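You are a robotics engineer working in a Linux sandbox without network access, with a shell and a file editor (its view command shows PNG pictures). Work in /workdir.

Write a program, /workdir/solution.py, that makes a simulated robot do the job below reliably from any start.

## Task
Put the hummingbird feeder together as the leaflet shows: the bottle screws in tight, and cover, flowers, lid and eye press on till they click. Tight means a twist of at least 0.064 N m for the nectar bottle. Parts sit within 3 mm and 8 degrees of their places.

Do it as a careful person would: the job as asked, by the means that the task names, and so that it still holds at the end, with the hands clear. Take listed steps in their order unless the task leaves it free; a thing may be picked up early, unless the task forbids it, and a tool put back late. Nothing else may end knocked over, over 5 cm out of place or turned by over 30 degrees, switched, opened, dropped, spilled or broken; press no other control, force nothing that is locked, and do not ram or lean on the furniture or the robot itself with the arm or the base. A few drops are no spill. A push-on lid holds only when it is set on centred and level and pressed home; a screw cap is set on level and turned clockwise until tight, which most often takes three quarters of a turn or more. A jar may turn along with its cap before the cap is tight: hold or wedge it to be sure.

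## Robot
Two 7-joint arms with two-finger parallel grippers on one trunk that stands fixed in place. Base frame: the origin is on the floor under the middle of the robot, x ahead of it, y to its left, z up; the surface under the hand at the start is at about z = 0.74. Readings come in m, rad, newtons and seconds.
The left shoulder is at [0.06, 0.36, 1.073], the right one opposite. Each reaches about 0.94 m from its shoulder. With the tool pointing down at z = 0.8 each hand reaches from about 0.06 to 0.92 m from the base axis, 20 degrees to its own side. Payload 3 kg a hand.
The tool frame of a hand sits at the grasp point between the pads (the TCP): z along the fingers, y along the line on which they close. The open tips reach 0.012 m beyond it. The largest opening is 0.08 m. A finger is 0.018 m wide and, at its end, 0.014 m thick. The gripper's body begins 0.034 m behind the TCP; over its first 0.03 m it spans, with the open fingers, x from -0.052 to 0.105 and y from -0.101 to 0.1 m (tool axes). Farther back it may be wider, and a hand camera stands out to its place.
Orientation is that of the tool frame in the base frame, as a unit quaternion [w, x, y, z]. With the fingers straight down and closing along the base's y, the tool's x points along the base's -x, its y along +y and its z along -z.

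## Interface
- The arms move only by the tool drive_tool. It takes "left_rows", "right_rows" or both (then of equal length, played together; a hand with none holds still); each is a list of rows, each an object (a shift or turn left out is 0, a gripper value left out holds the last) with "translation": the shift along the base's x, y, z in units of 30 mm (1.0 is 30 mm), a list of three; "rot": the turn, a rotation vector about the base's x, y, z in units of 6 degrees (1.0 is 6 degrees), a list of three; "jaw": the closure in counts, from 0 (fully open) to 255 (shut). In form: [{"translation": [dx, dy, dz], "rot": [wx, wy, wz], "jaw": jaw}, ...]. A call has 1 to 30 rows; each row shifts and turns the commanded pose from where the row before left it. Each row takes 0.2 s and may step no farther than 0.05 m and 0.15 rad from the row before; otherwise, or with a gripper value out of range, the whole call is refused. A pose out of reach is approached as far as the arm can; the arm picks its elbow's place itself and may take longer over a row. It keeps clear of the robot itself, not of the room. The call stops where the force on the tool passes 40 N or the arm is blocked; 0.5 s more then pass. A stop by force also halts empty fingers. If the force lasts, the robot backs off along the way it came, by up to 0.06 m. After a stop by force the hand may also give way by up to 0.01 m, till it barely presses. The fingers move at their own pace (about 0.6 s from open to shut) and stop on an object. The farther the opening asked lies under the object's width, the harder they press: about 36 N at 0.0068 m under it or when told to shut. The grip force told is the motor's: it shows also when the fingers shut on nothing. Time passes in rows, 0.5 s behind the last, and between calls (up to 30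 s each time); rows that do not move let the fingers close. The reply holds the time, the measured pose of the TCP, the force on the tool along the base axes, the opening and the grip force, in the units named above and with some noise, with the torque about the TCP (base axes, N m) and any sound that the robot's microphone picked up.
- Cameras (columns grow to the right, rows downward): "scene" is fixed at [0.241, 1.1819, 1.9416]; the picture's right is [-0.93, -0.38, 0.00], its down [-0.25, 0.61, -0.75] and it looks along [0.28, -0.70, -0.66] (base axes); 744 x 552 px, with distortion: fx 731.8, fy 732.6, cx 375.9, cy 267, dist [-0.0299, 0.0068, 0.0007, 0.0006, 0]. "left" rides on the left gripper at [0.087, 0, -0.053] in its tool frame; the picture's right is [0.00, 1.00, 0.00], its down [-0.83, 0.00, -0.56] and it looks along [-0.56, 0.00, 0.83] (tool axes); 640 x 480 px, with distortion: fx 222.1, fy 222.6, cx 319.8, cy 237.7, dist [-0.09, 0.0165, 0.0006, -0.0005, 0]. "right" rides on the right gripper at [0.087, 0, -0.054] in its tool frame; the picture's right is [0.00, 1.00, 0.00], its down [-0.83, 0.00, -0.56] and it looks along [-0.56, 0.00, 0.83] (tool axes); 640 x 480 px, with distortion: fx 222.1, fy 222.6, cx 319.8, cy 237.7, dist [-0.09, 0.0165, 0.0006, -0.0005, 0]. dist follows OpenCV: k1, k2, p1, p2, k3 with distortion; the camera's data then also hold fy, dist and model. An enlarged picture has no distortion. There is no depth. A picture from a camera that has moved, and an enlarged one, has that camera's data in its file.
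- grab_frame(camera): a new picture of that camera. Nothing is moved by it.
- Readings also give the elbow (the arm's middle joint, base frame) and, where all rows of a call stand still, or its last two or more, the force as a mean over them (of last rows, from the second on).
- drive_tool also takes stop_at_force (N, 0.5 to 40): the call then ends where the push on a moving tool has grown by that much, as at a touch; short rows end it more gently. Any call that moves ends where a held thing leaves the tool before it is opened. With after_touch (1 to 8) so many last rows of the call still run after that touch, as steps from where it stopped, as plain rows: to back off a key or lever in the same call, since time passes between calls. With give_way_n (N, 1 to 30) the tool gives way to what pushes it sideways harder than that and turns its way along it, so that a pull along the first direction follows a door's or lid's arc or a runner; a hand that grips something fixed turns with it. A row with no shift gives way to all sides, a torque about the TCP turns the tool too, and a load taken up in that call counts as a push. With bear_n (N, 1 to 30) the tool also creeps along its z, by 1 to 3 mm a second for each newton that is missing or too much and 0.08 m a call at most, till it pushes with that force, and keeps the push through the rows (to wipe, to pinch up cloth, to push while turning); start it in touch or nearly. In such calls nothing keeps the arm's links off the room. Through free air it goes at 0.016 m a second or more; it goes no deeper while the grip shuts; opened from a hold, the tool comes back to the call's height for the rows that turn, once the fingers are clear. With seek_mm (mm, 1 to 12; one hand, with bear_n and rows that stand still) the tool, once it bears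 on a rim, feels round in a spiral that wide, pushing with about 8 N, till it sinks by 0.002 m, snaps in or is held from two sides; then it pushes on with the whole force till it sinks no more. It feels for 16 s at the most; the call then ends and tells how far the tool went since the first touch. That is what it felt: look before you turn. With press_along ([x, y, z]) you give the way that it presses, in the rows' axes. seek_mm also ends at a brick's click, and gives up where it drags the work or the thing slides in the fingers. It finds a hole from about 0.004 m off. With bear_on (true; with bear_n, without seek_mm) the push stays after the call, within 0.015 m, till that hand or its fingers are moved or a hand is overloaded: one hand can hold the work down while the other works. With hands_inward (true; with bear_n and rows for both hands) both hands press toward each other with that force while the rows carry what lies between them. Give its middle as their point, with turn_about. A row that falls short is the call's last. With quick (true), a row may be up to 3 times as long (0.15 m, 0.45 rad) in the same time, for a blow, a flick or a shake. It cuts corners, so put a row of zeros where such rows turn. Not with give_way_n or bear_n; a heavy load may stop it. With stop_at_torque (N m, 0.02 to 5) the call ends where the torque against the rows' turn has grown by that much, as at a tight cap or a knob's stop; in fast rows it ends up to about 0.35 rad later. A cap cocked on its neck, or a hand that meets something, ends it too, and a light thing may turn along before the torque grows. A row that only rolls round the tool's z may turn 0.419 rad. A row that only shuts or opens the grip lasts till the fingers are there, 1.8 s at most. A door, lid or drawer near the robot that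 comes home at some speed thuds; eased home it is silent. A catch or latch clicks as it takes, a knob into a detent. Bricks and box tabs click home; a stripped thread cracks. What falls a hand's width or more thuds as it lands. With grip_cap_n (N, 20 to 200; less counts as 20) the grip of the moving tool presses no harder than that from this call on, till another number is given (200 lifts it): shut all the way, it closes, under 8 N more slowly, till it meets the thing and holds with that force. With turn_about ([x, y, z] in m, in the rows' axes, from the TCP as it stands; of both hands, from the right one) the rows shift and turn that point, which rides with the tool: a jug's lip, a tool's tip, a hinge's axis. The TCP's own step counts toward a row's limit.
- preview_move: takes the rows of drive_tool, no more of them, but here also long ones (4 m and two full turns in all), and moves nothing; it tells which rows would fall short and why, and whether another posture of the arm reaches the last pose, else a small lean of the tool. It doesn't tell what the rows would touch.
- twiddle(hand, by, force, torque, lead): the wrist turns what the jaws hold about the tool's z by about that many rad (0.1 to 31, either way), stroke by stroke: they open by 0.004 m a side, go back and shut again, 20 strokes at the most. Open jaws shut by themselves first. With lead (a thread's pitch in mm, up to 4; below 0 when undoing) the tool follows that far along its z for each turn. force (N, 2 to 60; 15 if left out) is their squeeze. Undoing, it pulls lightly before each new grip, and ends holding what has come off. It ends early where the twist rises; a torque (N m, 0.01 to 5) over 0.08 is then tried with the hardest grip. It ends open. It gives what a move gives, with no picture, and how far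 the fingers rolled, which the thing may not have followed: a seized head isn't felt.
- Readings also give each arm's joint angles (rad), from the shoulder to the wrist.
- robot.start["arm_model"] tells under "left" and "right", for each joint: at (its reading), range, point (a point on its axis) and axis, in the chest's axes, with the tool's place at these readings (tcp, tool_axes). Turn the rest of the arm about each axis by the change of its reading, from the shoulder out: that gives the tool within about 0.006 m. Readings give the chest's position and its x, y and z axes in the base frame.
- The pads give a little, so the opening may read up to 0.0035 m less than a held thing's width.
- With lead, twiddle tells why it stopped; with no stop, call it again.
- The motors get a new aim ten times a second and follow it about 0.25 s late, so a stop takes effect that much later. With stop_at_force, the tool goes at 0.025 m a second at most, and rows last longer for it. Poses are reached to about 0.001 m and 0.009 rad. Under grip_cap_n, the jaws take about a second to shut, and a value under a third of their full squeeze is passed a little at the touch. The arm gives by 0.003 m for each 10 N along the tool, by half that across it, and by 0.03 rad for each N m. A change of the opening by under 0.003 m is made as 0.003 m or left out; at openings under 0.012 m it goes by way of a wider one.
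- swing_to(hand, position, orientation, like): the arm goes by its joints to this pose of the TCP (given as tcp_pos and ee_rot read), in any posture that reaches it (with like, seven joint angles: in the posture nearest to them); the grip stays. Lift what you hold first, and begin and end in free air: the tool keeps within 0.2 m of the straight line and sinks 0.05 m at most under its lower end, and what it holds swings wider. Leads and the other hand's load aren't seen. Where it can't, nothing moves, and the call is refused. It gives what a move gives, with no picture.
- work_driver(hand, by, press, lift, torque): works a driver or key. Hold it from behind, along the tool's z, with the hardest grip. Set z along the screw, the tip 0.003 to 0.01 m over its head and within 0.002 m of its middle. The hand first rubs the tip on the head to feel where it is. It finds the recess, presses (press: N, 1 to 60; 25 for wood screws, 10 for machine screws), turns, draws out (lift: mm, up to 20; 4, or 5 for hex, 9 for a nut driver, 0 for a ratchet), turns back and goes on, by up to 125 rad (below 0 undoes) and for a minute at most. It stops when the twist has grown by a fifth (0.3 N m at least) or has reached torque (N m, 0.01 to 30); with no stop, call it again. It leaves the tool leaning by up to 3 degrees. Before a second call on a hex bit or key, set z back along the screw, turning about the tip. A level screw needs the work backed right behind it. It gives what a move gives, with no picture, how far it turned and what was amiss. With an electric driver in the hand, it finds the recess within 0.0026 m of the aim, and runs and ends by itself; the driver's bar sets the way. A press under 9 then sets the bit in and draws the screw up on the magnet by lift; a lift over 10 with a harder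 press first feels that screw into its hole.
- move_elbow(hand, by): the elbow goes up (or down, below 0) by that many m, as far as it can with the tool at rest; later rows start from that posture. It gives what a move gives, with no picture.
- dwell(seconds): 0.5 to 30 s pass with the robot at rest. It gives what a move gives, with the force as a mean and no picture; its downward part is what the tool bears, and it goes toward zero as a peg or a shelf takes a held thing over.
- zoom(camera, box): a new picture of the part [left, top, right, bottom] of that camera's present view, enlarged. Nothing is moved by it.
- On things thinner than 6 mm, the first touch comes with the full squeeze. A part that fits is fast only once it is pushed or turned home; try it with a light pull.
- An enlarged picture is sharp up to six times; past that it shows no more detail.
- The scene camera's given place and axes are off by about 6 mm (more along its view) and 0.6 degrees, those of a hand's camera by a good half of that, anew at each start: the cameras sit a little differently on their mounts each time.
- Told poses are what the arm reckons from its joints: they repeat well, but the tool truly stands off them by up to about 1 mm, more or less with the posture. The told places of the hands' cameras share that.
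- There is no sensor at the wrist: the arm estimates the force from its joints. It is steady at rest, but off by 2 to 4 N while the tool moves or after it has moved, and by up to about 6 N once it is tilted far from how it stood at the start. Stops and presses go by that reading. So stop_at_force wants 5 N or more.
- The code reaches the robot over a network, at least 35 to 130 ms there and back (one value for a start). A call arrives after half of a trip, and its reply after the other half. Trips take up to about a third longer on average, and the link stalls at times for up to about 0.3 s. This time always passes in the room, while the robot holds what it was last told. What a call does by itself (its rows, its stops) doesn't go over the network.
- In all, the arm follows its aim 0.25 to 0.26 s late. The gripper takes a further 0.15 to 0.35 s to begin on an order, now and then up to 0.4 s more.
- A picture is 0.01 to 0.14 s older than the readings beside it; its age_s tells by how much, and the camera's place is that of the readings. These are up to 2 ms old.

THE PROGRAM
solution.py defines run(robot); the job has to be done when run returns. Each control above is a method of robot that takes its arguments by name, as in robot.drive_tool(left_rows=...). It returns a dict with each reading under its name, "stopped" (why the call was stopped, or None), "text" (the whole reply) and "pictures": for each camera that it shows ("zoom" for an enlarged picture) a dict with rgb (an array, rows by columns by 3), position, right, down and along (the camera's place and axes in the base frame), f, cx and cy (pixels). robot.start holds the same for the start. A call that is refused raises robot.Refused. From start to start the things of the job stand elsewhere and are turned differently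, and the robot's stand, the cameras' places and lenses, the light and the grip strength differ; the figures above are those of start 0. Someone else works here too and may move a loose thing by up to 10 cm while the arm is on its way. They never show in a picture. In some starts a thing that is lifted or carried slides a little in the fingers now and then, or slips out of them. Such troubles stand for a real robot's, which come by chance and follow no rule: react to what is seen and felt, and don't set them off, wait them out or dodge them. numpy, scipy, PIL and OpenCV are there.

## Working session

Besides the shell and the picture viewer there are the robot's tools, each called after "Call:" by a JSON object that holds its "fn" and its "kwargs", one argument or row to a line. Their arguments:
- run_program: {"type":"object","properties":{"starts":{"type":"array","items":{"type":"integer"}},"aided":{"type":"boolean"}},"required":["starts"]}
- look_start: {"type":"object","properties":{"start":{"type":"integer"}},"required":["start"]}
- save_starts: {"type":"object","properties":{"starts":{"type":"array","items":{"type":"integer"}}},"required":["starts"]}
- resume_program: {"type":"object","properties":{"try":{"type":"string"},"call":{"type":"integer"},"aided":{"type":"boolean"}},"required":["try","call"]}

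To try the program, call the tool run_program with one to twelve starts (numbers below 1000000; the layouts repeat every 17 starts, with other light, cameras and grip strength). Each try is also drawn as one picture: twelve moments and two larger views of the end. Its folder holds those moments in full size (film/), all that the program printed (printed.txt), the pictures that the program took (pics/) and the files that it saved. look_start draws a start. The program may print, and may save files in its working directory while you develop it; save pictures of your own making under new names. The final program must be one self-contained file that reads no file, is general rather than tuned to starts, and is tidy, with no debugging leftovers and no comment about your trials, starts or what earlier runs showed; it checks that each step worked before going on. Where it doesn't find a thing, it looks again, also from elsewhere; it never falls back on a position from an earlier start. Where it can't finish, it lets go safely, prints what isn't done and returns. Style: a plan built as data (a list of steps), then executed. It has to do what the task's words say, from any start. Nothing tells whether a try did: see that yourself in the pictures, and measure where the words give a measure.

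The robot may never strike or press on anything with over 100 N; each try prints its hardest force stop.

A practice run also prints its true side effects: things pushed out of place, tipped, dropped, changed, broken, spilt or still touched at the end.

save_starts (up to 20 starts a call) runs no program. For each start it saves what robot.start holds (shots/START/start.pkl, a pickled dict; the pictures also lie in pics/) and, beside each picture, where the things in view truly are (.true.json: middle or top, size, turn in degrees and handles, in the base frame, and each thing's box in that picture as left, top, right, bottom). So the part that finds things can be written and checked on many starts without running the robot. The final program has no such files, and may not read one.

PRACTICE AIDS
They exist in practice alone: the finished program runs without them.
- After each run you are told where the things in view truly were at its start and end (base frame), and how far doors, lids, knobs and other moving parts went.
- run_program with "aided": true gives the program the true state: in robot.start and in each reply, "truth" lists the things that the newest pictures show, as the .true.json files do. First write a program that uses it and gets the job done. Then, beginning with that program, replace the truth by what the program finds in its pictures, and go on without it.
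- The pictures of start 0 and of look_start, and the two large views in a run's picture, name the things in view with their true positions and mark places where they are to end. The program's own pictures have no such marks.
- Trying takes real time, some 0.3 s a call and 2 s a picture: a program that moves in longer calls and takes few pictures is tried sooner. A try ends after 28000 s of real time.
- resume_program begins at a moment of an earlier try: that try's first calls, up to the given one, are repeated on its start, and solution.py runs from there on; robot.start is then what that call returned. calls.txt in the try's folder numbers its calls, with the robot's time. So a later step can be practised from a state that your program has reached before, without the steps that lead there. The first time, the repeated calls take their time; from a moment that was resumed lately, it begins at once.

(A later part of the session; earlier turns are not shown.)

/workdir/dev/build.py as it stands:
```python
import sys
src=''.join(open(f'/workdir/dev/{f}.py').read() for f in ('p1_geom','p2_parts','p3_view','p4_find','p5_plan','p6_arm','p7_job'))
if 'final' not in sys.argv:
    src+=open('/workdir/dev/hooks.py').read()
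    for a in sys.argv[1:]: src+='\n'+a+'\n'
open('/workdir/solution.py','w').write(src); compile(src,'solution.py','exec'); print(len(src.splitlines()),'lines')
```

View /tmp/a.png

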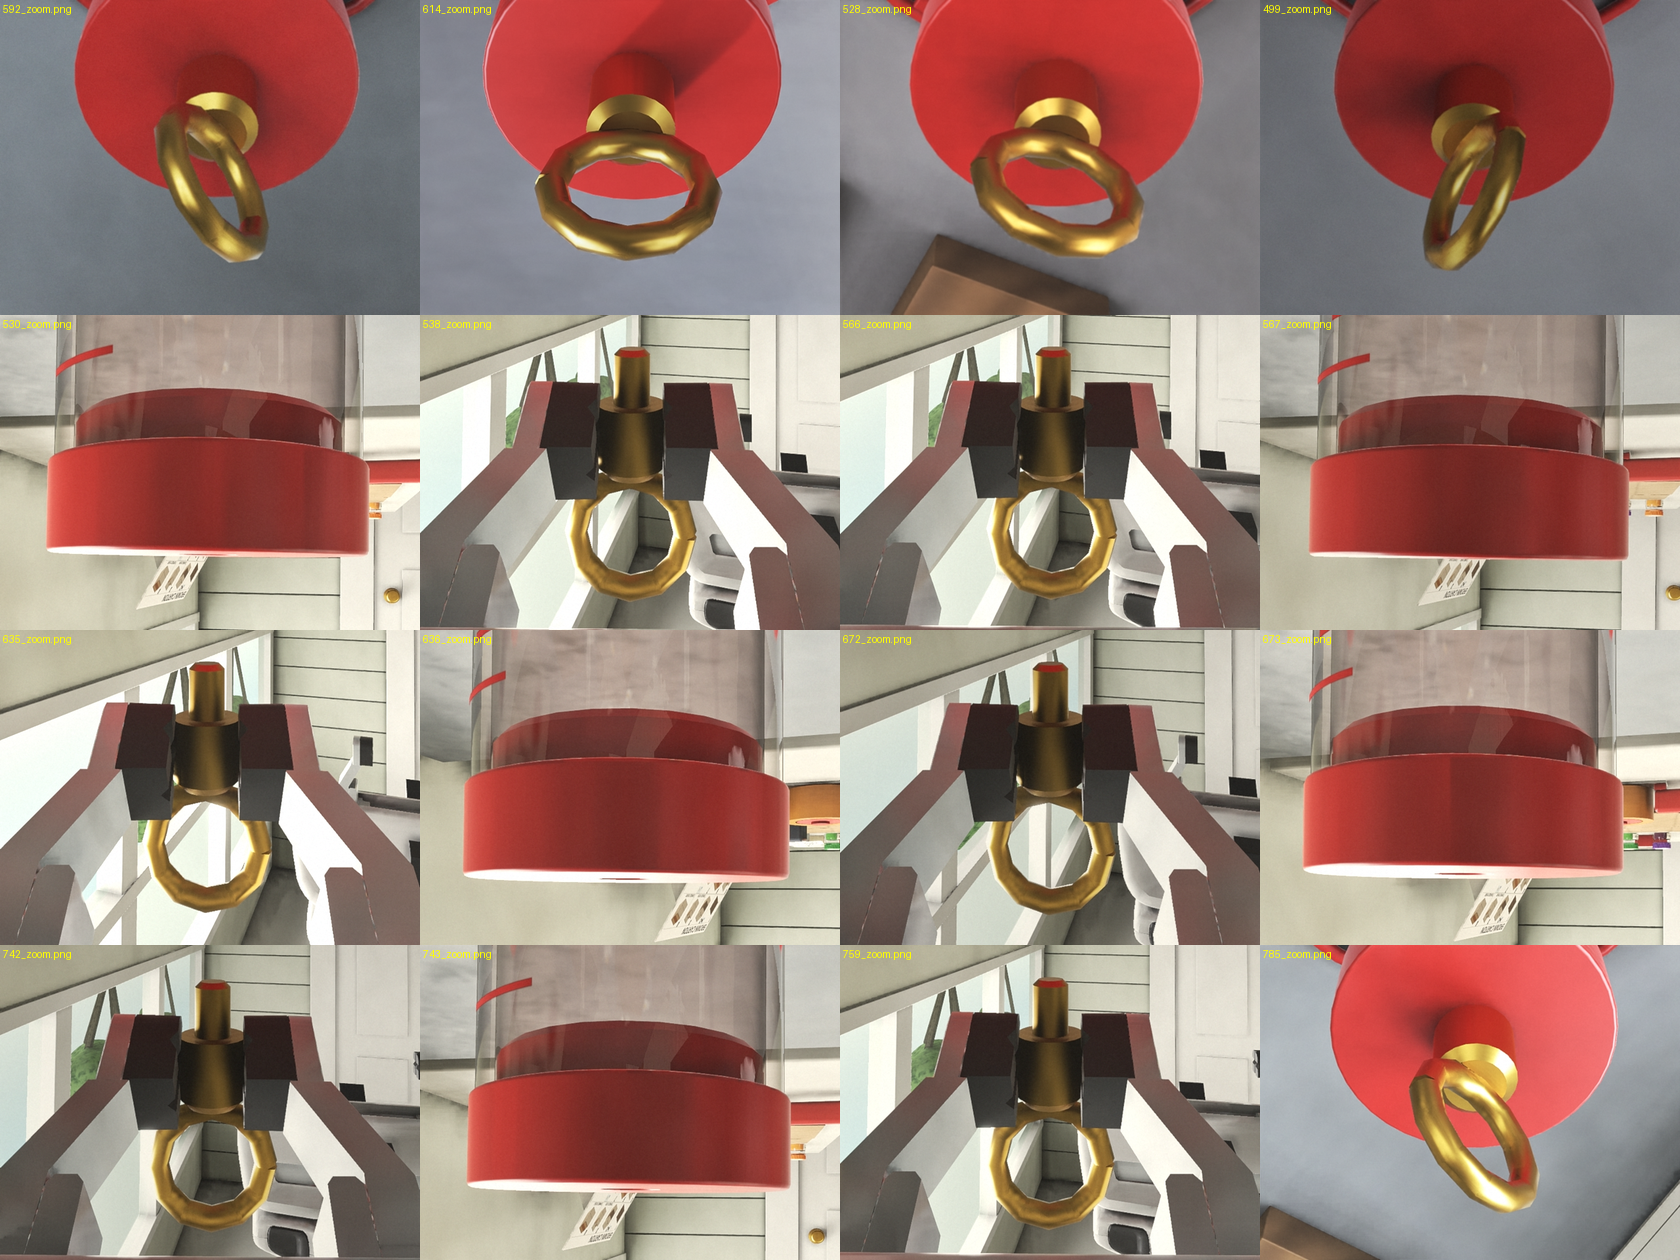

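```bash
cd /workdir; grep -n "    def \|^def \|^class " dev/p7_job.py | head -80; sed -n '/    def sight_held/,/    def twist/p' dev/p7_job.py | head -230
```

```text
6:class Step:
23:def backed(pose, distance):
27:def outlines(things):
31:def joined(things):
37:class Job:
42:    def __init__(self, robot):
50:    def others(self, *things):
53:    def relief(self, *without):
56:    def loose(self, kind=None):
59:    def member(self, kind):
62:    def seat(self, step):
65:    def is_in_seat(self, part, step):
68:    def use(self, side):
79:    def look_down_from(self, side, place):
90:    def photograph_table(self):
104:    def photograph_feeder(self, step):
111:    def find_feeder(self, views, known, least):
127:    def survey(self, step):
148:    def fit_in_seat(self, step, views):
154:    def shift_feeder(self, member, pose, period):
162:    def seen_with(self, member):
167:    def fit_feeder(self, member, period, views, in_front=()):
177:    def sight_feeder(self, kind, *in_front):
182:    def sight(self, part, spread):
200:    def sight_held(self, part, hold):
221:    def opening(self, pose, width, relief):
228:    def hover(self, pose, relief):
233:    def take(self, part, plan):
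258:    def carry(self, part, hold, pose):
267:    def release(self, part, hold, idle):
277:    def set_down(self, part, hold, pose):
284:    def insert(self, part, hold, plan, step, height):
310:    def untried_first(self, plans):
320:    def passable(self, part, plans, lift):
329:    def relocate(self, part, plans, finish=None):
340:    def deliver(self, part, hold, plan, finish):
353:    def clear_away(self, things, reserved=()):
362:    def move_feeder(self):
381:    def drag(self, part, plans):
402:    def make_room(self, part):
425:    def stand_basin(self, step):
436:    def advance_basin(self, basin):
452:    def bring(self, step):
468:    def advance(self, step, parts):
487:    def come_over(self, step, grasp_depth, gap):
504:    def press(self, step):
518:    def clicked(self):
521:    def screw(self, step):
550:    def turns_feeder_along(self):
561:    def check(self, step):
578:    def let_go(self):
587:def spread_out(plans):
613:def carry_out(job, step):
630:def run(robot):
    def sight_held(self, part, hold):
        """How a part really sits in the hand, which need not be as it was taken."""
        arm, shape = self.arm, part.kind.shape
        part.pose = arm.pose @ hold
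        views, axes = [arm.look_at(part.points, 7 * MM)], arm.pose[:3, :3]
        spin = 8 * np.abs(hold[:3, 2]) * bool(part.kind.period)
        kept = refine(shape, part.pose, views, (1.5, 1, 0.7, *(spin + (1, 2, 1))), (2, 1.5, 1, 0.6, 0.4, 0.3), axes)
        steps = np.arange(-7, 8) * 1.5 * MM
        sagged, swung = (arm.pose @ frame(about((0, 1, 0), angles * DEG)) @ hold
                         for angles in (np.array([-6, -4, -2, 2, 4, 6]), np.arange(-30, 31, 5)))
        firsts = [*sagged, *scan(shape, swung, grid(steps, [0], steps) @ axes.T, views, 1.5 * MM)]
        slid = max((refine(shape, first, views, (3, 1, 3, *(spin + (1, 5, 1))), (2, 1.5, 1, 0.6, 0.4, 0.3), axes)
                    for first in firsts), key=lambda match: match.support)
        match = slid if slid.support > kept.support + 0.05 else kept
        if match.support < 0.35:
            raise Setback(f"the {part.kind.name} does not sit well in the hand")
        part.pose = match.pose
        return inverse(arm.pose) @ match.pose

    # ---- handling

    def opening(self, pose, width, relief):
        """How wide the fingers can open at this pose."""
        for gap in np.minimum(width + np.array([16, 11, 8]) * MM, 0.08):
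            if relief.room(apply(pose, finger_points(gap)), 3 * MM) >= 3 * MM:
                return gap
        return width + PLAY

    def hover(self, pose, relief):
        """A pose over the given one at which the wide open hand has room."""
        points = apply(pose, np.concatenate([finger_points(0.08), HAND_BODY]))
        return shifted(pose, UP * max((relief.height(points, 6 * MM) + 8 * MM - points[:, 2]).max(), 0.02))

    def take(self, part, plan):
        """Pick a part up and tell how it sits in the hand; None if it lies otherwise than the plan assumed."""
        arm, relief, grasp = self.use(plan.side), self.relief(part), inverse(part.pose) @ plan.take
        arm.open_wide()
        arm.travel(self.hover(backed(plan.take, 0.025), self.relief()), self.relief())
        self.sight(part, 6 * MM)
        take = part.pose @ grasp
        if miss(take, plan.take)[0] > 5 * MM or miss(take, plan.take)[1] > 9 * DEG:
            return None
        take = frame(turn(swing(take[:3, 2], plan.take[:3, 2])) @ take[:3, :3], take[:3, 3])
        arm.set_gap(self.opening(plan.take, plan.width, relief))
        arm.move(backed(take, 0.025), stride=0.02)
        arm.settle(backed(take, 0.025), 0.5 * MM)
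        self.misses += 1
        if arm.feel(take) > 3 * MM:
            raise Setback(f"the fingers met something on their way to the {part.kind.name}")
        arm.settle(take, 0.8 * MM)
        arm.set_gap(0)
        if not -plan.give < arm.gap - plan.width < 2.5 * MM:
            raise Setback(f"the fingers did not get the {part.kind.name}")
        self.misses = 0
        hold = inverse(arm.pose) @ part.pose
        hold[1, 3] = inverse(grasp)[1, 3]
        return hold

    def carry(self, part, hold, pose):
        load = apply(hold, thinned(part.kind.shape.skin, 6 * MM))
        gap = self.arm.gap
        try:
            self.arm.travel(pose, self.relief(part), load)
        finally:
            if not self.arm.holds(gap):
                raise Setback(f"the {part.kind.name} slipped out of the fingers")

    def release(self, part, hold, idle):
        arm = self.arm
        arm.unload(idle)
        part.pose = arm.pose @ hold
        arm.set_gap(self.opening(arm.pose, arm.gap + MM, self.relief(part)))
        away = backed(arm.pose, 0.028)
        arm.move(away, stride=0.01)
        arm.move(self.hover(away, self.relief()))
        arm.open_wide()

    def set_down(self, part, hold, pose):
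        """Lower a held part onto the table with the tool at this pose, and let go."""
        self.carry(part, hold, shifted(pose, UP * 0.015))
        idle = self.arm.force
        self.arm.feel(shifted(pose, -UP * 0.5 * MM), stride=0.003)
        self.release(part, hold, idle)

    def insert(self, part, hold, plan, step, height):
        """Lower a held part into its seat, up to `height` above it, and let go.

        If it keeps landing on the rim, it is tried a little to either side, the way in which the fingers do not
        centre it.
        """
        arm, put = self.arm, plan.put
        self.sounds.clear()
        for aside in np.array([0, 0, 2.5, -2.5, 0]) * MM:
            hover = shifted(put, UP * ((step.depth + 20) * MM - height))
            self.carry(part, hold, hover)
            hold = self.sight_held(part, hold)
            self.sight_feeder(step.onto, part)
            last, put = put, shifted(turned_like(self.seat(step), put @ hold, step.period), UP * height) @ inverse(hold)
            if miss(put, last)[0] > 4 * MM or miss(put, last)[1] > 6 * DEG:
                continue
            aim = shifted(put, aside * np.cross(put[:3, 1], UP))
            entry, idle = shifted(aim, UP * ((step.depth + 2.5) * MM - height)), arm.force
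            if arm.feel(entry, 8) < 3 * MM:
                arm.settle(entry, 0.2 * MM)
                idle = arm.force
                if arm.feel(aim, 7, 0.0025) + height < (step.depth - 2.4) * MM:
                    return self.release(part, hold, idle)
            arm.unload(idle)
        raise Setback(f"the {part.kind.name} does not go in")

    def untried_first(self, plans):
        """The plans in their order, but last those with a grasp like one that has failed."""
        tried = []
        for plan in plans:
            if any(np.less(miss(plan.take, grasp), (0.015, 12 * DEG)).all() for grasp in self.failed_grasps):
                tried.append(plan)
            else:
                yield plan
        yield from tried

    def passable(self, part, plans, lift):
        """The first of the plans that its arm can follow."""
        for plan in self.untried_first(plans):
            if self.use(plan.side).can_pass(backed(plan.take, 0.025), plan.take, shifted(plan.take, UP * lift),
                                            shifted(plan.put, UP * lift), plan.put):
                return plan
        self.misses += 2
        raise Setback(f"no arm reaches the {part.kind.name}")

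    def relocate(self, part, plans, finish=None):
        """Move a part by one of the plans: to a place on the table, or else as `finish` does it."""
        plan = self.passable(part, plans, 0.06)
        try:
            hold = self.take(part, plan)
            if hold is not None:
                self.deliver(part, hold, plan, finish)
        except Setback:
            self.failed_grasps.append(plan.take)
            raise

    def deliver(self, part, hold, plan, finish):
        """Bring a part that was just taken to its goal; if that fails, put it back."""
        taken, gap = self.arm.pose, self.arm.gap
        try:
            if finish:
                return finish(part, hold, plan)
            self.set_down(part, hold, plan.goal @ inverse(hold))
        except Setback:
            if self.arm.holds(gap):
                self.set_down(part, hold, taken)
            raise
        self.sight(part, 0.025)

    def clear_away(self, things, reserved=()):
        """Move one of these things to a free place; tells whether any of them could be taken."""
        for thing in things:
            plans = detours(Planner(thing, self.relief(thing)), [*self.others(thing), *reserved], self.overview)
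            for first in plans:
                self.relocate(thing, itertools.chain([first], plans))
                return True
        return False

    def move_feeder(self):
        """Carry the feeder, as far as it is built, to a clear site in reach; loose things at it stay behind."""
        basin, others = self.built[0], self.others(*self.built)
        handle = [thing for thing in self.built if thing.kind in (BASIN, COVER, BOTTLE)][-1]
        kind = joined(sorted(self.built, key=lambda thing: thing is not handle))
        feeder = Thing(replace(kind, name="feeder", rests=((0, 0),), period=360), handle.pose)
        planner = Planner(feeder, Relief(others))
        for site in building_sites(basin, others, self.overview, 15):
            clear = all(gaps(site, BASIN.shape.radius, thing) > 15 * MM for thing in self.loose())
            plans = planner.transfers(shifted(handle.pose, (site - basin.middle) * [1, 1, 0]), 0) if clear else []
            if plans:
                self.things = [feeder, *others]
                try:
                    return self.relocate(feeder, spread_out(plans))
                finally:
                    self.things = self.built + others
                    self.shift_feeder(handle, feeder.pose, 360)
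        raise Setback("there is no other place for the feeder")

    def drag(self, part, plans):
        """Slide a part that the fingers cannot take to where they can, unless it lies otherwise than assumed."""
        relief = self.relief(part)
        plans = sorted(plans, key=lambda plan: not Planner(Thing(part.kind, plan.goal), relief).can_take())
        plan = self.passable(part, plans, 0.0)
        arm, assumed = self.arm, replace(part)
        arm.open_wide()
        arm.travel(self.hover(backed(plan.take, 0.025), self.relief()), self.relief())
        self.sight(part, 6 * MM)
        if angle_between(part.pose[:3, 2], assumed.pose[:3, 2]) > 9 * DEG:
            return
        start = shifted(plan.take, (part.middle - assumed.middle) * [1, 1, 0])
        arm.set_gap(0)
        arm.move(shifted(start, UP * 0.015), stride=0.02)
        arm.settle(shifted(start, UP * 0.007), 0.7 * MM)
        arm.drive([{}] * 8 + rows_through([plan.take, plan.put], 0.004, 0.14), bear_n=6, press_along=[0, 0, -1])
        part.pose = shifted(part.pose, (arm.pose - start)[:3, 3] * [1, 1, 0])
        arm.move(self.hover(shifted(arm.pose, UP * 0.015), self.relief()), stride=0.015)
        arm.open_wide()
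        self.sight(part, 0.03)

    def make_room(self, part):
        """Give the hand room at a part: take a neighbour away, drag or pinch the part out, or move the feeder off."""
        near = [thing for thing in self.loose() if thing is not part and gaps(part.middle, 0.06, thing) < 0]
        if not self.misses and self.clear_away(thing for thing in near
                                               if Planner(part, self.relief(part, thing)).can_take()):
            return
        from_perch = norm((part.middle - self.built[0].middle)[:2]) - BASIN.shape.radius
        sliding = drags(part, self.relief(part), self.overview)[:12] if from_perch > 0 else []
        pinching = [] if sliding and self.misses < 4 else pinches(part, self.others(part), self.overview)
        if pinching and self.misses < 6:
            self.relocate(part, spread_out(pinching))
        elif sliding:
            self.drag(part, sliding)
        elif from_perch < 0.06:
            self.move_feeder()
            raise Setback(f"the {part.kind.name} was caught at the feeder and may lie otherwise now")
        else:
            self.misses = 0
            raise Setback(f"no hand can get at the {part.kind.name}")
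        self.misses = 0

    # ---- the actions of the plan

    def stand_basin(self, step):
        """Get the basin to a clear place at which the arms can work on it."""
        for _ in range(12):
            if not self.loose(BASIN):
                raise Setback("the basin is not to be seen")
```

```bash
cd /workdir; cat dev/hooks.py | head -90; grep -l "does not go in" runs/*/printed.txt | while read f; do echo $f $(grep "does not go in" $f | sort | uniq -c); done | tail -20
```

```text
# ======================= dev hooks
import time as _t, pickle as _pk, traceback as _tb
_G={'n':0,'job':None,'log':open('log.txt','w')}
def _log(*a):
    j=_G['job']; c=j.arm.readings['clock'] if j else 0
    print(f'[{c:6.1f}]',*a,file=_G['log'],flush=True)
def _f(v,k=1): return '('+' '.join(f'{x:.{k}f}' for x in np.ravel(v))+')'
def _shot(name,views,things,others=()):
    for v in views[:1]:
        im=np.ascontiguousarray(v.rgb).copy()
        for shape,pose,col in things:
            for u in trace(shape,pose,v,300,others)[2]: cv2.circle(im,(int(u[0]*16),int(u[1]*16)),14,col,-1,cv2.LINE_AA,4)
        _pk.dump([dict(jpg=cv2.imencode('.jpg',w.rgb,[1,92])[1],pose=w.pose,blocks=w.blocks,focal=w.focal,centre=w.centre,fit=things[0][1]) for w in views],open(f"v{_G['n']+1:03d}.pkl",'wb'))
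        _G['n']+=1; cv2.putText(im,f"{_G['n']} {name}",(5,22),0,.7,(255,255,0),2)
        cv2.imwrite(f"o{_G['n']:03d}.jpg",im[...,::-1],[cv2.IMWRITE_JPEG_QUALITY,85])
_locate=locate
def locate(kind,poses,views,spread,others=(),**k):
    r=_locate(kind,poses,views,spread,others,**k)
    if not _G.get('quiet'):
        d=r.pose[:3,3]-poses[len(poses)//2][:3,3]
        _shot(f'{kind.name} {r.support:.2f}',views,[(kind.shape,r.pose,(0,255,0))],others)
        _log(f"   #{_G['n']} locate {kind.name} n={len(poses)} sup={r.support:.2f} d={_f(d*1000)} at={_f(r.middle,4)} tilt={np.degrees(r.tilt):.1f} yaw={np.degrees(heading(r.pose[:3,0])):.0f}")
    return r
def _wrap(cls,name,before=None,after=None):
    f=getattr(cls,name)
    def g(self,*a,**k):
        if before: before(self,*a,**k)
        r=f(self,*a,**k)
        if after: after(r,self,*a,**k)
        return r
    g.__name__=name; setattr(cls,name,g)
def _call(r,self,control,**k):
    if 'tr' in _G: _G['tr'].append(f"{self.force[2]:.0f}N/{norm(self.force[:2]):.0f}@{(self.pose[2,3]*1000)%100:.1f}")
    if control=='zoom': _G['pic']=r['pictures']['zoom']
    if r.get('truth'):
        for t in r['truth']: _G.setdefault('truth',{})[t['name'],round(t['centre'][0],2),round(t['centre'][1],2)]=t
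        for t in r['truth']: _G.setdefault('recent',{})[t['name'],round(t['centre'][0],2),round(t['centre'][1],2)]=t
    if r.get('stopped') or r.get('heard'): _log('   !',control,self.side,(r.get('stopped') or '').split('hand): ')[-1][:45].replace('\n',' '),'heard',r.get('heard'),'p',_f(self.pose[:3,3],4),'F',_f(self.force),'gap',self.gap)
    if control!='preview_move' and 'out of reach' in r.get('text',''): _log('   ! out of reach',_f(self.readings[f'{self.side}_joint angles'],2))
    if control=='preview_move' and 'every row is in reach' not in r['text']: _log('   preview:',r['text'][:300].replace('\n',' '))
_wrap(Arm,'call',after=_call)
_wrap(Arm,'feel',after=lambda r,s,p,*a,**k:_log(f'   feel short={r*1000:.1f}',_f((s.pose[:3,3]-p[:3,3])*1000),'F',_f(s.force)))
_wrap(Arm,'settle',after=lambda r,s,p,*a,**k:miss(s.pose,p)[0]>.0009 and _log(f'   settle left',_f((s.pose[:3,3]-p[:3,3])*1000),f'{np.degrees(miss(s.pose,p)[1]):.2f}'))
0 and _wrap(Arm,'unload',before=lambda s,i:_log('   unload F',_f(s.force),'idle',_f(i),'p',_f(s.pose[:3,3],4)),after=lambda r,s,i:_log('      ->',_f(s.force),'p',_f(s.pose[:3,3],4)))
def _jt(r,s,*a,**k):
    q=np.array(s.readings[f'{s.side}_joint angles']); (abs(q[0])>1.2 or q[1]<0.1) and _log('   joints',s.side[0],_f(q,2),'elbow',_f(s.readings[f'{s.side}_elbow'],2),'tcp',_f(s.pose[:3,3],2),'z',_f(s.pose[:3,2],1))
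_wrap(Arm,'travel',after=_jt)
def _pu(s,e): _G['tr']=[]
_wrap(Arm,'push',_pu,lambda r,s,e:_log('   push',' '.join(_G.pop('tr')),'clicked',e()))
_wrap(Arm,'calibrate',after=lambda r,s:_log('calibrated',s.side,s.calibrated))
def _init(r,s,robot): _G['job']=s
_wrap(Job,'__init__',after=_init)
def _ph(r,s):
    _pk.dump([dict(jpg=cv2.imencode('.jpg',w.rgb,[1,92])[1],pose=w.pose,blocks=w.blocks,focal=w.focal,centre=w.centre,fit=k) for k in (0,1) for w in r[k]],open(f"v{900+s.surveys}.pkl",'wb'))
_wrap(Job,'photograph_table',after=_ph)
_gather=gather
def gather(kinds,o,v,known,*a):
    r=_gather(kinds,o,v,known,*a); m=sum(k.count-sum(t.kind is k for t in known+r) for k in kinds)
    if m: _log('   missing',m,[k.name for k in kinds])
    return r
def _sv0(s,step): _G['quiet']=True; _G['recent']={}; _log('survey')
def _sv1(r,s,step):
    _G['quiet']=False; _log('  found',[(t.kind.name[:6],_f(t.middle[:2],3),round(np.degrees(t.tilt)),round(float(t.support),2)) for t in s.things if s.surveys==1 or t.kind is step.kind or t.kind is BASIN or t.support<.5])
    if s.surveys>1:
        T=[t for t in _G.get('recent',{}).values() if step.kind.name.split()[-1] in t['name'].split()[-1]]
        _log('  truth',[(_f(t['centre'],3),t.get('tilt')) for t in T])
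    _G['recent']={}
_wrap(Job,'survey',_sv0,_sv1)
def _tk(s,part,plan):
    t=[np.degrees(angle_between(p[:3,2],-UP))*(1 if p[2,0]>0 else -1) for p in (plan.take,plan.put)]
    _log(f'take {part.kind.name} at {_f(part.middle,3)} tilt {np.degrees(part.tilt):.0f} {plan.side} score {plan.score:.1f} tilts {_f(t,0)} w={plan.width} goal {_f(plan.goal[:3,3],3)} {np.degrees(angle_between(plan.goal[:3,2],UP)):.0f}')
_wrap(Job,'take',_tk,lambda r,s,p,pl:_log('   hold',None if r is None else _f(r[:3,3]*1000),'gap',s.arm.gap))
_look_at=Arm.look_at
def look_at(self,*a):
    _G['view']=_look_at(self,*a); return _G['view']
Arm.look_at=look_at
def _sh(r,s,part,hold):
    m=refine(part.kind.shape,part.pose,[_G['view']],(.01,)*6,(0.3,))
    _shot(f'held {m.support:.2f}',[_G['view']],[(part.kind.shape,part.pose,(0,255,0))])
    _log(f"   #{_G['n']} held sup={m.support:.2f} d={_f((spot(r,part.kind.shape.middle)-spot(hold,part.kind.shape.middle))*1000)} rot={_f(np.degrees(Rotation.from_matrix(r[:3,:3]@hold[:3,:3].T).as_rotvec()))}")
_wrap(Job,'sight_held',after=_sh)
DROPS={}
_carry=Job.carry
def carry(self,part,hold,pose):
    name=part.kind.name.split()[-1]; arm=self.arm
    if DROPS.get(name,0)>0 and miss(arm.pose,pose)[0]>0.08:
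        DROPS[name]-=1; rng=np.random.default_rng(int(arm.readings['clock']*10))
        def drive(rows,**o):
runs/024_start48/printed.txt 1 [262] setback: the float valve does not go in
runs/029_start60/printed.txt 1 [242] setback: the float valve does not go in
runs/030_start54/printed.txt 1 [425] setback: the flower does not go in
runs/046_start209/printed.txt 1 [356] setback: the flower does not go in
runs/047_start210/printed.txt 1 [586] setback: the bottle does not go in 1 [734] setback: the bottle does not go in
runs/050_start114/printed.txt 1 setback: the hanging eye does not go in
runs/054_start126/printed.txt 2 setback: the hanging eye does not go in
```

```bash
cd /workdir; cp solution.py dev/final_054.py; mkdir -p dev/bak5; cp dev/p?_*.py dev/bak5/; cd dev; sed -n '90,140p' hooks.py; sed -n '148,199p' p7_job.py; python build.py
```

```text
        def drive(rows,**o):
            del arm.drive
            k=int(rng.integers(3,max(4,min(len(rows)-2,14)))); rows=[dict(r) for r in rows[:k+3]]
            rows[k]['jaw']=int(np.clip(255*(1-(arm.gap+.012)/.08),0,255)); arm.drive(rows); _log('   DEV DROP',name,_f(arm.pose[:3,3],3))
            arm.call('dwell',seconds=0.5); return False
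        arm.drive=drive
    return _carry(self,part,hold,pose)
Job.carry=carry
_wrap(Arm,'call',after=lambda r,s,c,**k: c=='swing_to' and _log('   SWING',s.side,_f(s.readings[f'{s.side}_joint angles'],2)))
WEDGE={}
_carry2=Job.carry
def carry2(self,part,hold,pose):
    name=part.kind.name.split()[-1]; arm=self.arm
    if self.built and WEDGE.get(name) and miss(arm.pose,pose)[0]>0.08 and pose[2,3]>.8 and norm((spot(pose@hold,part.kind.shape.middle)-self.built[0].middle)[:2])<.05:
        WEDGE[name]-=1
        if WEDGE[name]%3==0:
            b=self.built[0]; m=spot(pose@hold,part.kind.shape.middle); a=max(heading(b.pose[:3,0])+(36+72*np.arange(5))*DEG,key=lambda a:dot(level(a),-pose[:3,2]*[-1,-1,0]-[.01,0,0])*-1)
            goal=shifted(pose,b.middle*[1,1,0]+.0745*level(a)+UP*.80-m); _carry2(self,part,hold,goal); arm.feel(shifted(goal,-UP*.035)); _log('   DEV WEDGE',name)
            arm.set_gap(arm.gap+.01); raise Setback('dev wedge')
    return _carry2(self,part,hold,pose)
Job.carry=carry2
PINCH=[0]
_advance=Job.advance
def advance(self,step,parts):
    near=[p for p in parts if norm((p.middle-self.built[0].middle)[:2])<.09 and p.middle[2]<.765]
    if PINCH[0] and near:
        PINCH[0]-=1; P=pinches(near[0],self.others(near[0]),self.overview); _log('   DEV PINCH',len(P))
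        if P: return self.relocate(near[0],spread_out(P))
    return _advance(self,step,parts)
Job.advance=advance
def _tw0(s): _G['tq']=s.arm.readings[f'{s.arm.side}_ft_torque'][2]
_sf=Job.sight_feeder
def sight_feeder(self,kind,*a):
    if 'tq' in _G:
        _G.pop('tq'); _log('   twist',round(self.arm.readings[f'{self.arm.side}_ft_torque'][2],3),'F',_f(self.arm.force),'z',round(self.arm.pose[2,3],4))
    return _sf(self,kind,*a)
Job.sight_feeder=sight_feeder
_wrap(Job,'turns_feeder_along',_tw0,lambda r,s:r and _log('   TIGHT'))
MOVES=[]
_carry_out=carry_out
def carry_out(job,step):
    if [s is step for s in PLAN].index(True) in MOVES:
        _bs=building_sites
        globals()['building_sites']=lambda b,*a:[s for s in _bs(b,*a) if norm((s-b.middle)[:2])>.07]
        try: job.move_feeder(); _log('   DEV MOVED')
        except Setback as e: print('dev move:',e); job.let_go(); job.survey(step)
        globals()['building_sites']=_bs
    return _carry_out(job,step)
_print=print
def print(*a,**k):
    if 'file' in k: return _print(*a,**k)
    def fit_in_seat(self, step, views):
        """The best fit of the step's part in its seat or a little above it."""
        seat = self.seat(step)
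        return locate(step.kind, spun(seat, step.kind.period, 9), best_views(views, step.kind.shape, seat[:3, 3]),
                      2 * MM, outlines(self.built), rise=step.depth * MM, lean=2)

    def shift_feeder(self, member, pose, period):
        """Move all that is built along with one member that was seen at this pose."""
        top = UP * member.kind.shape.top
        pose = turned_like(frame(about(UP, heading(pose[:3, 0])), spot(pose, top) - top), member.pose, period)
        change = pose @ inverse(member.pose)
        for thing in self.built:
            thing.pose = change @ thing.pose

    def seen_with(self, member):
        """One member of the feeder and those that help to tell where it is and how it is turned."""
        helpers = {COVER: (FLOWER,), BOTTLE: (COVER, FLOWER)}.get(member.kind, ())
        return [member] + [thing for thing in self.built if thing.kind in helpers]

    def fit_feeder(self, member, period, views, in_front=()):
        """Bring the feeder's place up to date from pictures of one member."""
        seen = self.seen_with(member)
        poses = shifted(spun(member.pose, period, 6), UP * (TABLE - self.built[0].pose[2, 3]))
        others = outlines([thing for thing in [*self.built, *in_front] if thing not in seen])
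        fit = locate(joined(seen), poses, views, 9 * MM, others, lean=0.3)
        if fit.support < LIKELY:
            raise Setback("the feeder is not where it was")
        self.shift_feeder(member, fit.pose, period)

    def sight_feeder(self, kind, *in_front):
        member = self.member(kind)
        view = self.arm.look_at(np.concatenate([thing.points for thing in self.seen_with(member)]), 8 * MM)
        self.fit_feeder(member, kind.period, [view], in_front)

    def sight(self, part, spread):
        """Bring a loose part's pose up to date from a close look.

        A fainter outline will do where the part was found once more after a grasp there had failed.
        """
        views, others = [self.arm.look_at(part.points, spread + 4 * MM)], screens(self.others(part), part.middle)
        floor = np.array([*part.middle[:2], max(self.relief(part).height(part.middle), TABLE)])
        rested = resting(part.kind.shape, part.pose[:3, :3], floor)
        propped = miss(rested, part.pose)[0] > 2.5 * MM
        fit = locate(part.kind, [part.pose if propped else rested], views, spread, others, lean=1.0)
        other = locate(part.kind, list(rest_poses(part.kind, floor)), views, spread + 4 * MM, others)
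        if other.support > fit.support + 0.02:
            fit = other
        failures = sum(norm(grasp[:3, 3] - part.middle) < part.kind.shape.radius for grasp in self.failed_grasps)
        if fit.support < LIKELY - 0.07 * min(failures, 2):
            raise Setback(f"the {part.kind.name} is not where it was")
        part.pose = turned_like(fit.pose, part.pose, part.kind.period)

2329 lines
```

Call:
{"fn": "run_program", "kwargs": {
  "starts": [126,114],
  "aided": true
}}

```text
start 126: the program ran to its end; ended at 742 s after 518 calls; force stops 0; side effects: none; picture: runs/056_start126/film.png
truly, at the start (base frame, m): feeder basin middle [0.728, 0.246, 0.754], turned -2.0 degrees; float valve middle [0.636, 0.103, 0.751], turned 18.0 degrees; feeder cover middle [0.784, 0.429, 0.757], turned 17.0 degrees; feeder flower middle [0.744, -0.047, 0.752], turned -149.0 degrees; feeder flower middle [0.579, -0.141, 0.752], turned 21.0 degrees; feeder flower middle [0.657, -0.219, 0.75], turned 70.0 degrees; feeder flower middle [0.562, 0.032, 0.752], turned -52.0 degrees; feeder flower middle [0.586, 0.141, 0.752], turned 122.0 degrees; nectar bottle middle [0.802, -0.105, 0.766], turned 0.0 degrees; bottle lid middle [0.593, 0.479, 0.751], turned -23.0 degrees; hanging eye middle [0.83, 0.067, 0.747], turned 109.0 degrees; parts board middle [0.67, -0.055, 0.751], turned -90.0 degrees; parts board middle [0.82, -0.025, 0.751], turned -90.0 degrees
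truly, at the end (base frame, m): feeder basin middle [0.729, 0.247, 0.754], turned -48.0 degrees; float valve middle [0.729, 0.246, 0.755], turned -11.0 degrees; feeder cover middle [0.729, 0.247, 0.777], turned -48.0 degrees; feeder flower middle [0.758, 0.215, 0.775], turned -31.0 degrees; feeder flower middle [0.687, 0.255, 0.775], turned -29.0 degrees; feeder flower middle [0.708, 0.209, 0.775], turned 40.0 degrees; feeder flower middle [0.725, 0.289, 0.775], turned -101.0 degrees; feeder flower middle [0.768, 0.264, 0.775], turned 43.0 degrees; nectar bottle middle [0.729, 0.247, 0.836], turned 97.0 degrees; bottle lid middle [0.729, 0.247, 0.898], turned -69.0 degrees; hanging eye middle [0.729, 0.247, 0.925], turned 163.0 degrees
MB 465 real 1062 cpu 179 sim 741.6

start 114: the program ran to its end; ended at 948 s after 574 calls; force stops 0; side effects: none; picture: runs/056_start114/film.png
truly, at the start (base frame, m): feeder basin middle [0.838, 0.201, 0.754], turned 58.0 degrees; float valve middle [0.828, 0.405, 0.751], turned 21.0 degrees; feeder cover middle [0.632, 0.239, 0.757], turned 173.0 degrees; feeder flower middle [0.605, -0.041, 0.752], turned 27.0 degrees; feeder flower middle [0.685, 0.096, 0.752], turned -146.0 degrees; feeder flower middle [0.714, -0.194, 0.752], turned -167.0 degrees; feeder flower middle [0.614, 0.046, 0.752], turned -163.0 degrees; feeder flower middle [0.651, -0.18, 0.752], turned 146.0 degrees; nectar bottle middle [0.908, -0.184, 0.766], turned -13.0 degrees; bottle lid middle [0.692, 0.449, 0.751], turned -73.0 degrees; hanging eye middle [0.802, 0.057, 0.747], turned -163.0 degrees; parts board middle [0.72, -0.055, 0.751], turned -90.0 degrees
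truly, at the end (base frame, m): feeder basin middle [0.656, -0.303, 0.754], turned -7.0 degrees; float valve middle [0.656, -0.304, 0.755], turned -23.0 degrees; feeder cover middle [0.656, -0.303, 0.777], turned -7.0 degrees; feeder flower middle [0.664, -0.346, 0.775], turned 13.0 degrees; feeder flower middle [0.625, -0.274, 0.775], turned 11.0 degrees; feeder flower middle [0.618, -0.324, 0.775], turned 11.0 degrees; feeder flower middle [0.675, -0.265, 0.775], turned 155.0 degrees; feeder flower middle [0.699, -0.309, 0.775], turned 83.0 degrees; nectar bottle middle [0.656, -0.303, 0.836], turned -133.0 degrees; bottle lid middle [0.656, -0.303, 0.898], turned 173.0 degrees; hanging eye middle [0.656, -0.303, 0.925], turned -52.0 degrees
[275] setback: the flower is not where it was
MB 510 real 1427 cpu 372 sim 947.6
```

```bash
cd /workdir; cp dev/final_054.py solution.py; md5sum solution.py; for r in 056_start126 056_start114; do echo == $r; grep -n "locate lid" runs/$r/log.txt | tail -5 | cut -c1-170; tail -28 runs/$r/log.txt | cut -c1-190; done
```

```text
cc6bfa39c1bda1346b963b43cf76b7ad  solution.py
== 056_start126
217:[ 692.0]    #94 locate lid n=1 sup=0.86 d=(-0.2 -0.8 0.2) at=(0.7285 0.2457 0.8975) tilt=0.9 yaw=93
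221:[ 699.7]    #96 locate lid n=1 sup=0.87 d=(-0.5 -0.4 0.4) at=(0.7282 0.2454 0.8977) tilt=0.1 yaw=84
226:[ 707.4]    #98 locate lid n=1 sup=0.86 d=(-0.0 0.9 0.3) at=(0.7283 0.2464 0.8976) tilt=0.9 yaw=93
230:[ 727.3]    #99 locate lid n=1 sup=0.77 d=(0.0 0.2 -0.1) at=(0.7284 0.2467 0.8972) tilt=0.1 yaw=97
234:[ 737.6]    #100 locate lid n=1 sup=0.89 d=(0.2 0.3 -0.1) at=(0.7287 0.2470 0.8972) tilt=0.1 yaw=98
[ 676.7]    #90 locate lid n=1 sup=0.85 d=(-0.7 -1.2 0.3) at=(0.7288 0.2472 0.8976) tilt=0.1 yaw=103
[ 678.9]    feel short=1.2 (0.6 -0.2 1.0) F (-1.4 0.3 1.6)
[ 682.5]    feel short=2.4 (0.1 0.3 2.4) F (-0.7 0.2 4.7)
[ 684.3]    #91 held sup=0.77 d=(-0.1 0.1 0.1) rot=(-0.9 0.1 -0.7)
[ 684.3]    #92 locate lid n=1 sup=0.90 d=(-0.2 -1.0 0.4) at=(0.7286 0.2462 0.8977) tilt=0.3 yaw=107
[ 686.6]    feel short=1.0 (-0.8 0.6 0.2) F (-0.4 -0.9 1.1)
[ 690.2]    feel short=2.1 (-0.1 -0.0 2.1) F (-1.1 0.9 5.5)
[ 692.0]    #93 held sup=0.78 d=(-0.0 0.0 0.0) rot=(0.7 -0.1 0.5)
[ 692.0]    #94 locate lid n=1 sup=0.86 d=(-0.2 -0.8 0.2) at=(0.7285 0.2457 0.8975) tilt=0.9 yaw=93
[ 694.2]    feel short=0.5 (0.2 0.3 -0.3) F (-0.3 -1.6 0.1)
[ 697.8]    feel short=2.1 (0.3 -0.2 2.1) F (-2.7 -3.2 5.5)
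[ 699.7]    #95 held sup=0.78 d=(-0.0 0.0 0.0) rot=(-0.4 0.1 -0.3)
[ 699.7]    #96 locate lid n=1 sup=0.87 d=(-0.5 -0.4 0.4) at=(0.7282 0.2454 0.8977) tilt=0.1 yaw=84
[ 701.9]    feel short=0.9 (0.0 0.2 0.9) F (-0.9 -0.4 1.8)
[ 704.4]    settle left (-0.1 -0.9 -0.6) 0.37
[ 705.6]    feel short=3.8 (-0.2 0.1 3.8) F (-3.0 -0.7 6.6)
[ 707.4]    #97 held sup=0.79 d=(-0.0 -0.0 0.0) rot=(0.2 -0.0 0.1)
[ 707.4]    #98 locate lid n=1 sup=0.86 d=(-0.0 0.9 0.3) at=(0.7283 0.2464 0.8976) tilt=0.9 yaw=93
[ 709.5]    feel short=0.8 (0.6 -0.4 -0.3) F (-0.8 -1.6 1.6)
[ 713.1]    feel short=0.7 (0.4 0.3 0.6) F (-1.9 -1.9 2.3)
[ 724.5]    joints r (-1.30 0.56 1.21 1.79 -0.56 1.19 -1.49) elbow (0.19 -0.52 1.33) tcp (0.66 -0.53 1.04) z (0.0 0.0 -1.0)
[ 727.3]    #99 locate lid n=1 sup=0.77 d=(0.0 0.2 -0.1) at=(0.7284 0.2467 0.8972) tilt=0.1 yaw=97
[ 732.6]    feel short=1.9 (0.5 0.0 1.8) F (-0.5 0.6 4.0)
[ 735.8]    ! drive_tool left  heard snap p (0.7295 0.2467 0.9635) F (-1.9 0.4 18.3) gap 0.0
[ 736.8]    push 8N/0@64.9 10N/0@64.8 15N/0@64.4 18N/2@63.5 3N/0@63.9 clicked True
[ 737.6]    #100 locate lid n=1 sup=0.89 d=(0.2 0.3 -0.1) at=(0.7287 0.2470 0.8972) tilt=0.1 yaw=98
[ 737.6]    #101 locate hanging eye n=21 sup=0.79 d=(-0.1 0.3 -0.1) at=(0.7287 0.2472 0.9240) tilt=0.3 yaw=-107
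[ 737.6] ## done: press the eye into the lid
== 056_start114
222:[ 830.9]    #95 locate lid n=32 sup=0.91 d=(-11.0 0.2 -25.7) at=(0.6925 0.4488 0.7522) tilt=0.2 yaw=0
236:[ 883.7]    #100 locate lid n=1 sup=0.88 d=(-0.2 -0.5 -0.3) at=(0.6559 -0.3041 0.8975) tilt=1.2 yaw=65
244:[ 912.9]    #104 locate lid n=1 sup=0.83 d=(0.3 0.6 1.7) at=(0.6563 -0.3032 0.8990) tilt=0.2 yaw=63
248:[ 934.7]    #105 locate lid n=1 sup=0.74 d=(-0.5 -0.4 0.5) at=(0.6558 -0.3035 0.8978) tilt=0.1 yaw=66
252:[ 944.3]    #106 locate lid n=1 sup=0.85 d=(0.1 0.2 0.4) at=(0.6560 -0.3033 0.8977) tilt=0.2 yaw=65
[ 850.6]    #97 locate bottle n=1 sup=0.85 d=(0.7 -0.4 1.0) at=(0.6566 -0.3037 0.8369) tilt=0.1 yaw=65
[ 854.1]    feel short=0.7 (-0.0 -0.1 0.7) F (-1.3 2.8 0.7)
[ 858.0]    feel short=1.5 (0.2 0.2 1.5) F (-0.4 2.3 4.6)
[ 871.9]    #98 locate bottle n=1 sup=0.73 d=(-1.0 0.2 0.6) at=(0.6556 -0.3036 0.8366) tilt=0.1 yaw=65
[ 878.8]    ! drive_tool right the force on the tool changed by as much as w heard None p (0.6556 -0.3032 0.9226) F (1.5 -1.7 1.7) gap 0.0197
[ 878.8]    feel short=1.6 (-0.1 0.5 1.6) F (1.5 -1.7 1.7)
[ 881.9]    ! drive_tool right  heard snap p (0.6559 -0.3030 0.9213) F (-2.6 -1.1 18.7) gap 0.02
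[ 882.9]    push 7N/2@22.5 11N/2@22.4 14N/2@22.3 19N/3@21.3 0N/0@22.2 clicked True
[ 883.7]    #99 locate bottle n=1 sup=0.75 d=(0.3 0.1 0.5) at=(0.6560 -0.3037 0.8365) tilt=0.1 yaw=65
[ 883.7]    #100 locate lid n=1 sup=0.88 d=(-0.2 -0.5 -0.3) at=(0.6559 -0.3041 0.8975) tilt=1.2 yaw=65
[ 883.7] ## done: press the lid onto the bottle
[ 889.3] take hanging eye at (0.802 0.056 0.747) tilt 100 left score 5.9 tilts (-19 81) w=0.015 goal (0.656 -0.304 0.902) 0
[ 894.1]    #101 locate hanging eye n=1 sup=0.79 d=(1.1 0.3 -0.2) at=(0.8030 0.0566 0.7471) tilt=100.2 yaw=-65
[ 894.1]    #102 locate hanging eye n=29 sup=0.80 d=(-18.1 -22.6 -0.3) at=(0.8030 0.0565 0.7471) tilt=100.3 yaw=-60
[ 899.3]    feel short=0.6 (-0.2 0.2 -0.5) F (-1.2 1.1 1.8)
[ 900.9]    hold (-18.3 -0.0 10.8) gap 0.0138
[ 912.9]    #103 held sup=0.79 d=(1.0 0.1 -0.5) rot=(-1.2 -0.1 0.3)
[ 912.9]    #104 locate lid n=1 sup=0.83 d=(0.3 0.6 1.7) at=(0.6563 -0.3032 0.8990) tilt=0.2 yaw=63
[ 915.0]    feel short=1.2 (0.2 -0.5 -1.1) F (-4.0 0.8 1.7)
[ 917.5]    settle left (-0.7 -0.2 -0.6) 0.11
[ 918.8]    feel short=0.9 (0.1 0.1 0.9) F (-3.4 0.5 2.1)
[ 934.7]    #105 locate lid n=1 sup=0.74 d=(-0.5 -0.4 0.5) at=(0.6558 -0.3035 0.8978) tilt=0.1 yaw=66
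[ 938.7]    feel short=1.5 (0.5 0.4 1.4) F (1.5 -1.4 2.9)
[ 942.6]    ! drive_tool right  heard snap p (0.6562 -0.3036 0.9634) F (-2.1 -1.9 22.8) gap 0.0
[ 943.6]    push 7N/2@65.0 12N/1@64.8 16N/0@64.6 20N/1@64.3 23N/3@63.4 2N/1@63.8 clicked True
[ 944.3]    #106 locate lid n=1 sup=0.85 d=(0.1 0.2 0.4) at=(0.6560 -0.3033 0.8977) tilt=0.2 yaw=65
[ 944.3]    #107 locate hanging eye n=21 sup=0.70 d=(-0.5 -0.8 0.7) at=(0.6554 -0.3043 0.9253) tilt=0.3 yaw=-142
[ 944.3] ## done: press the eye into the lid
```

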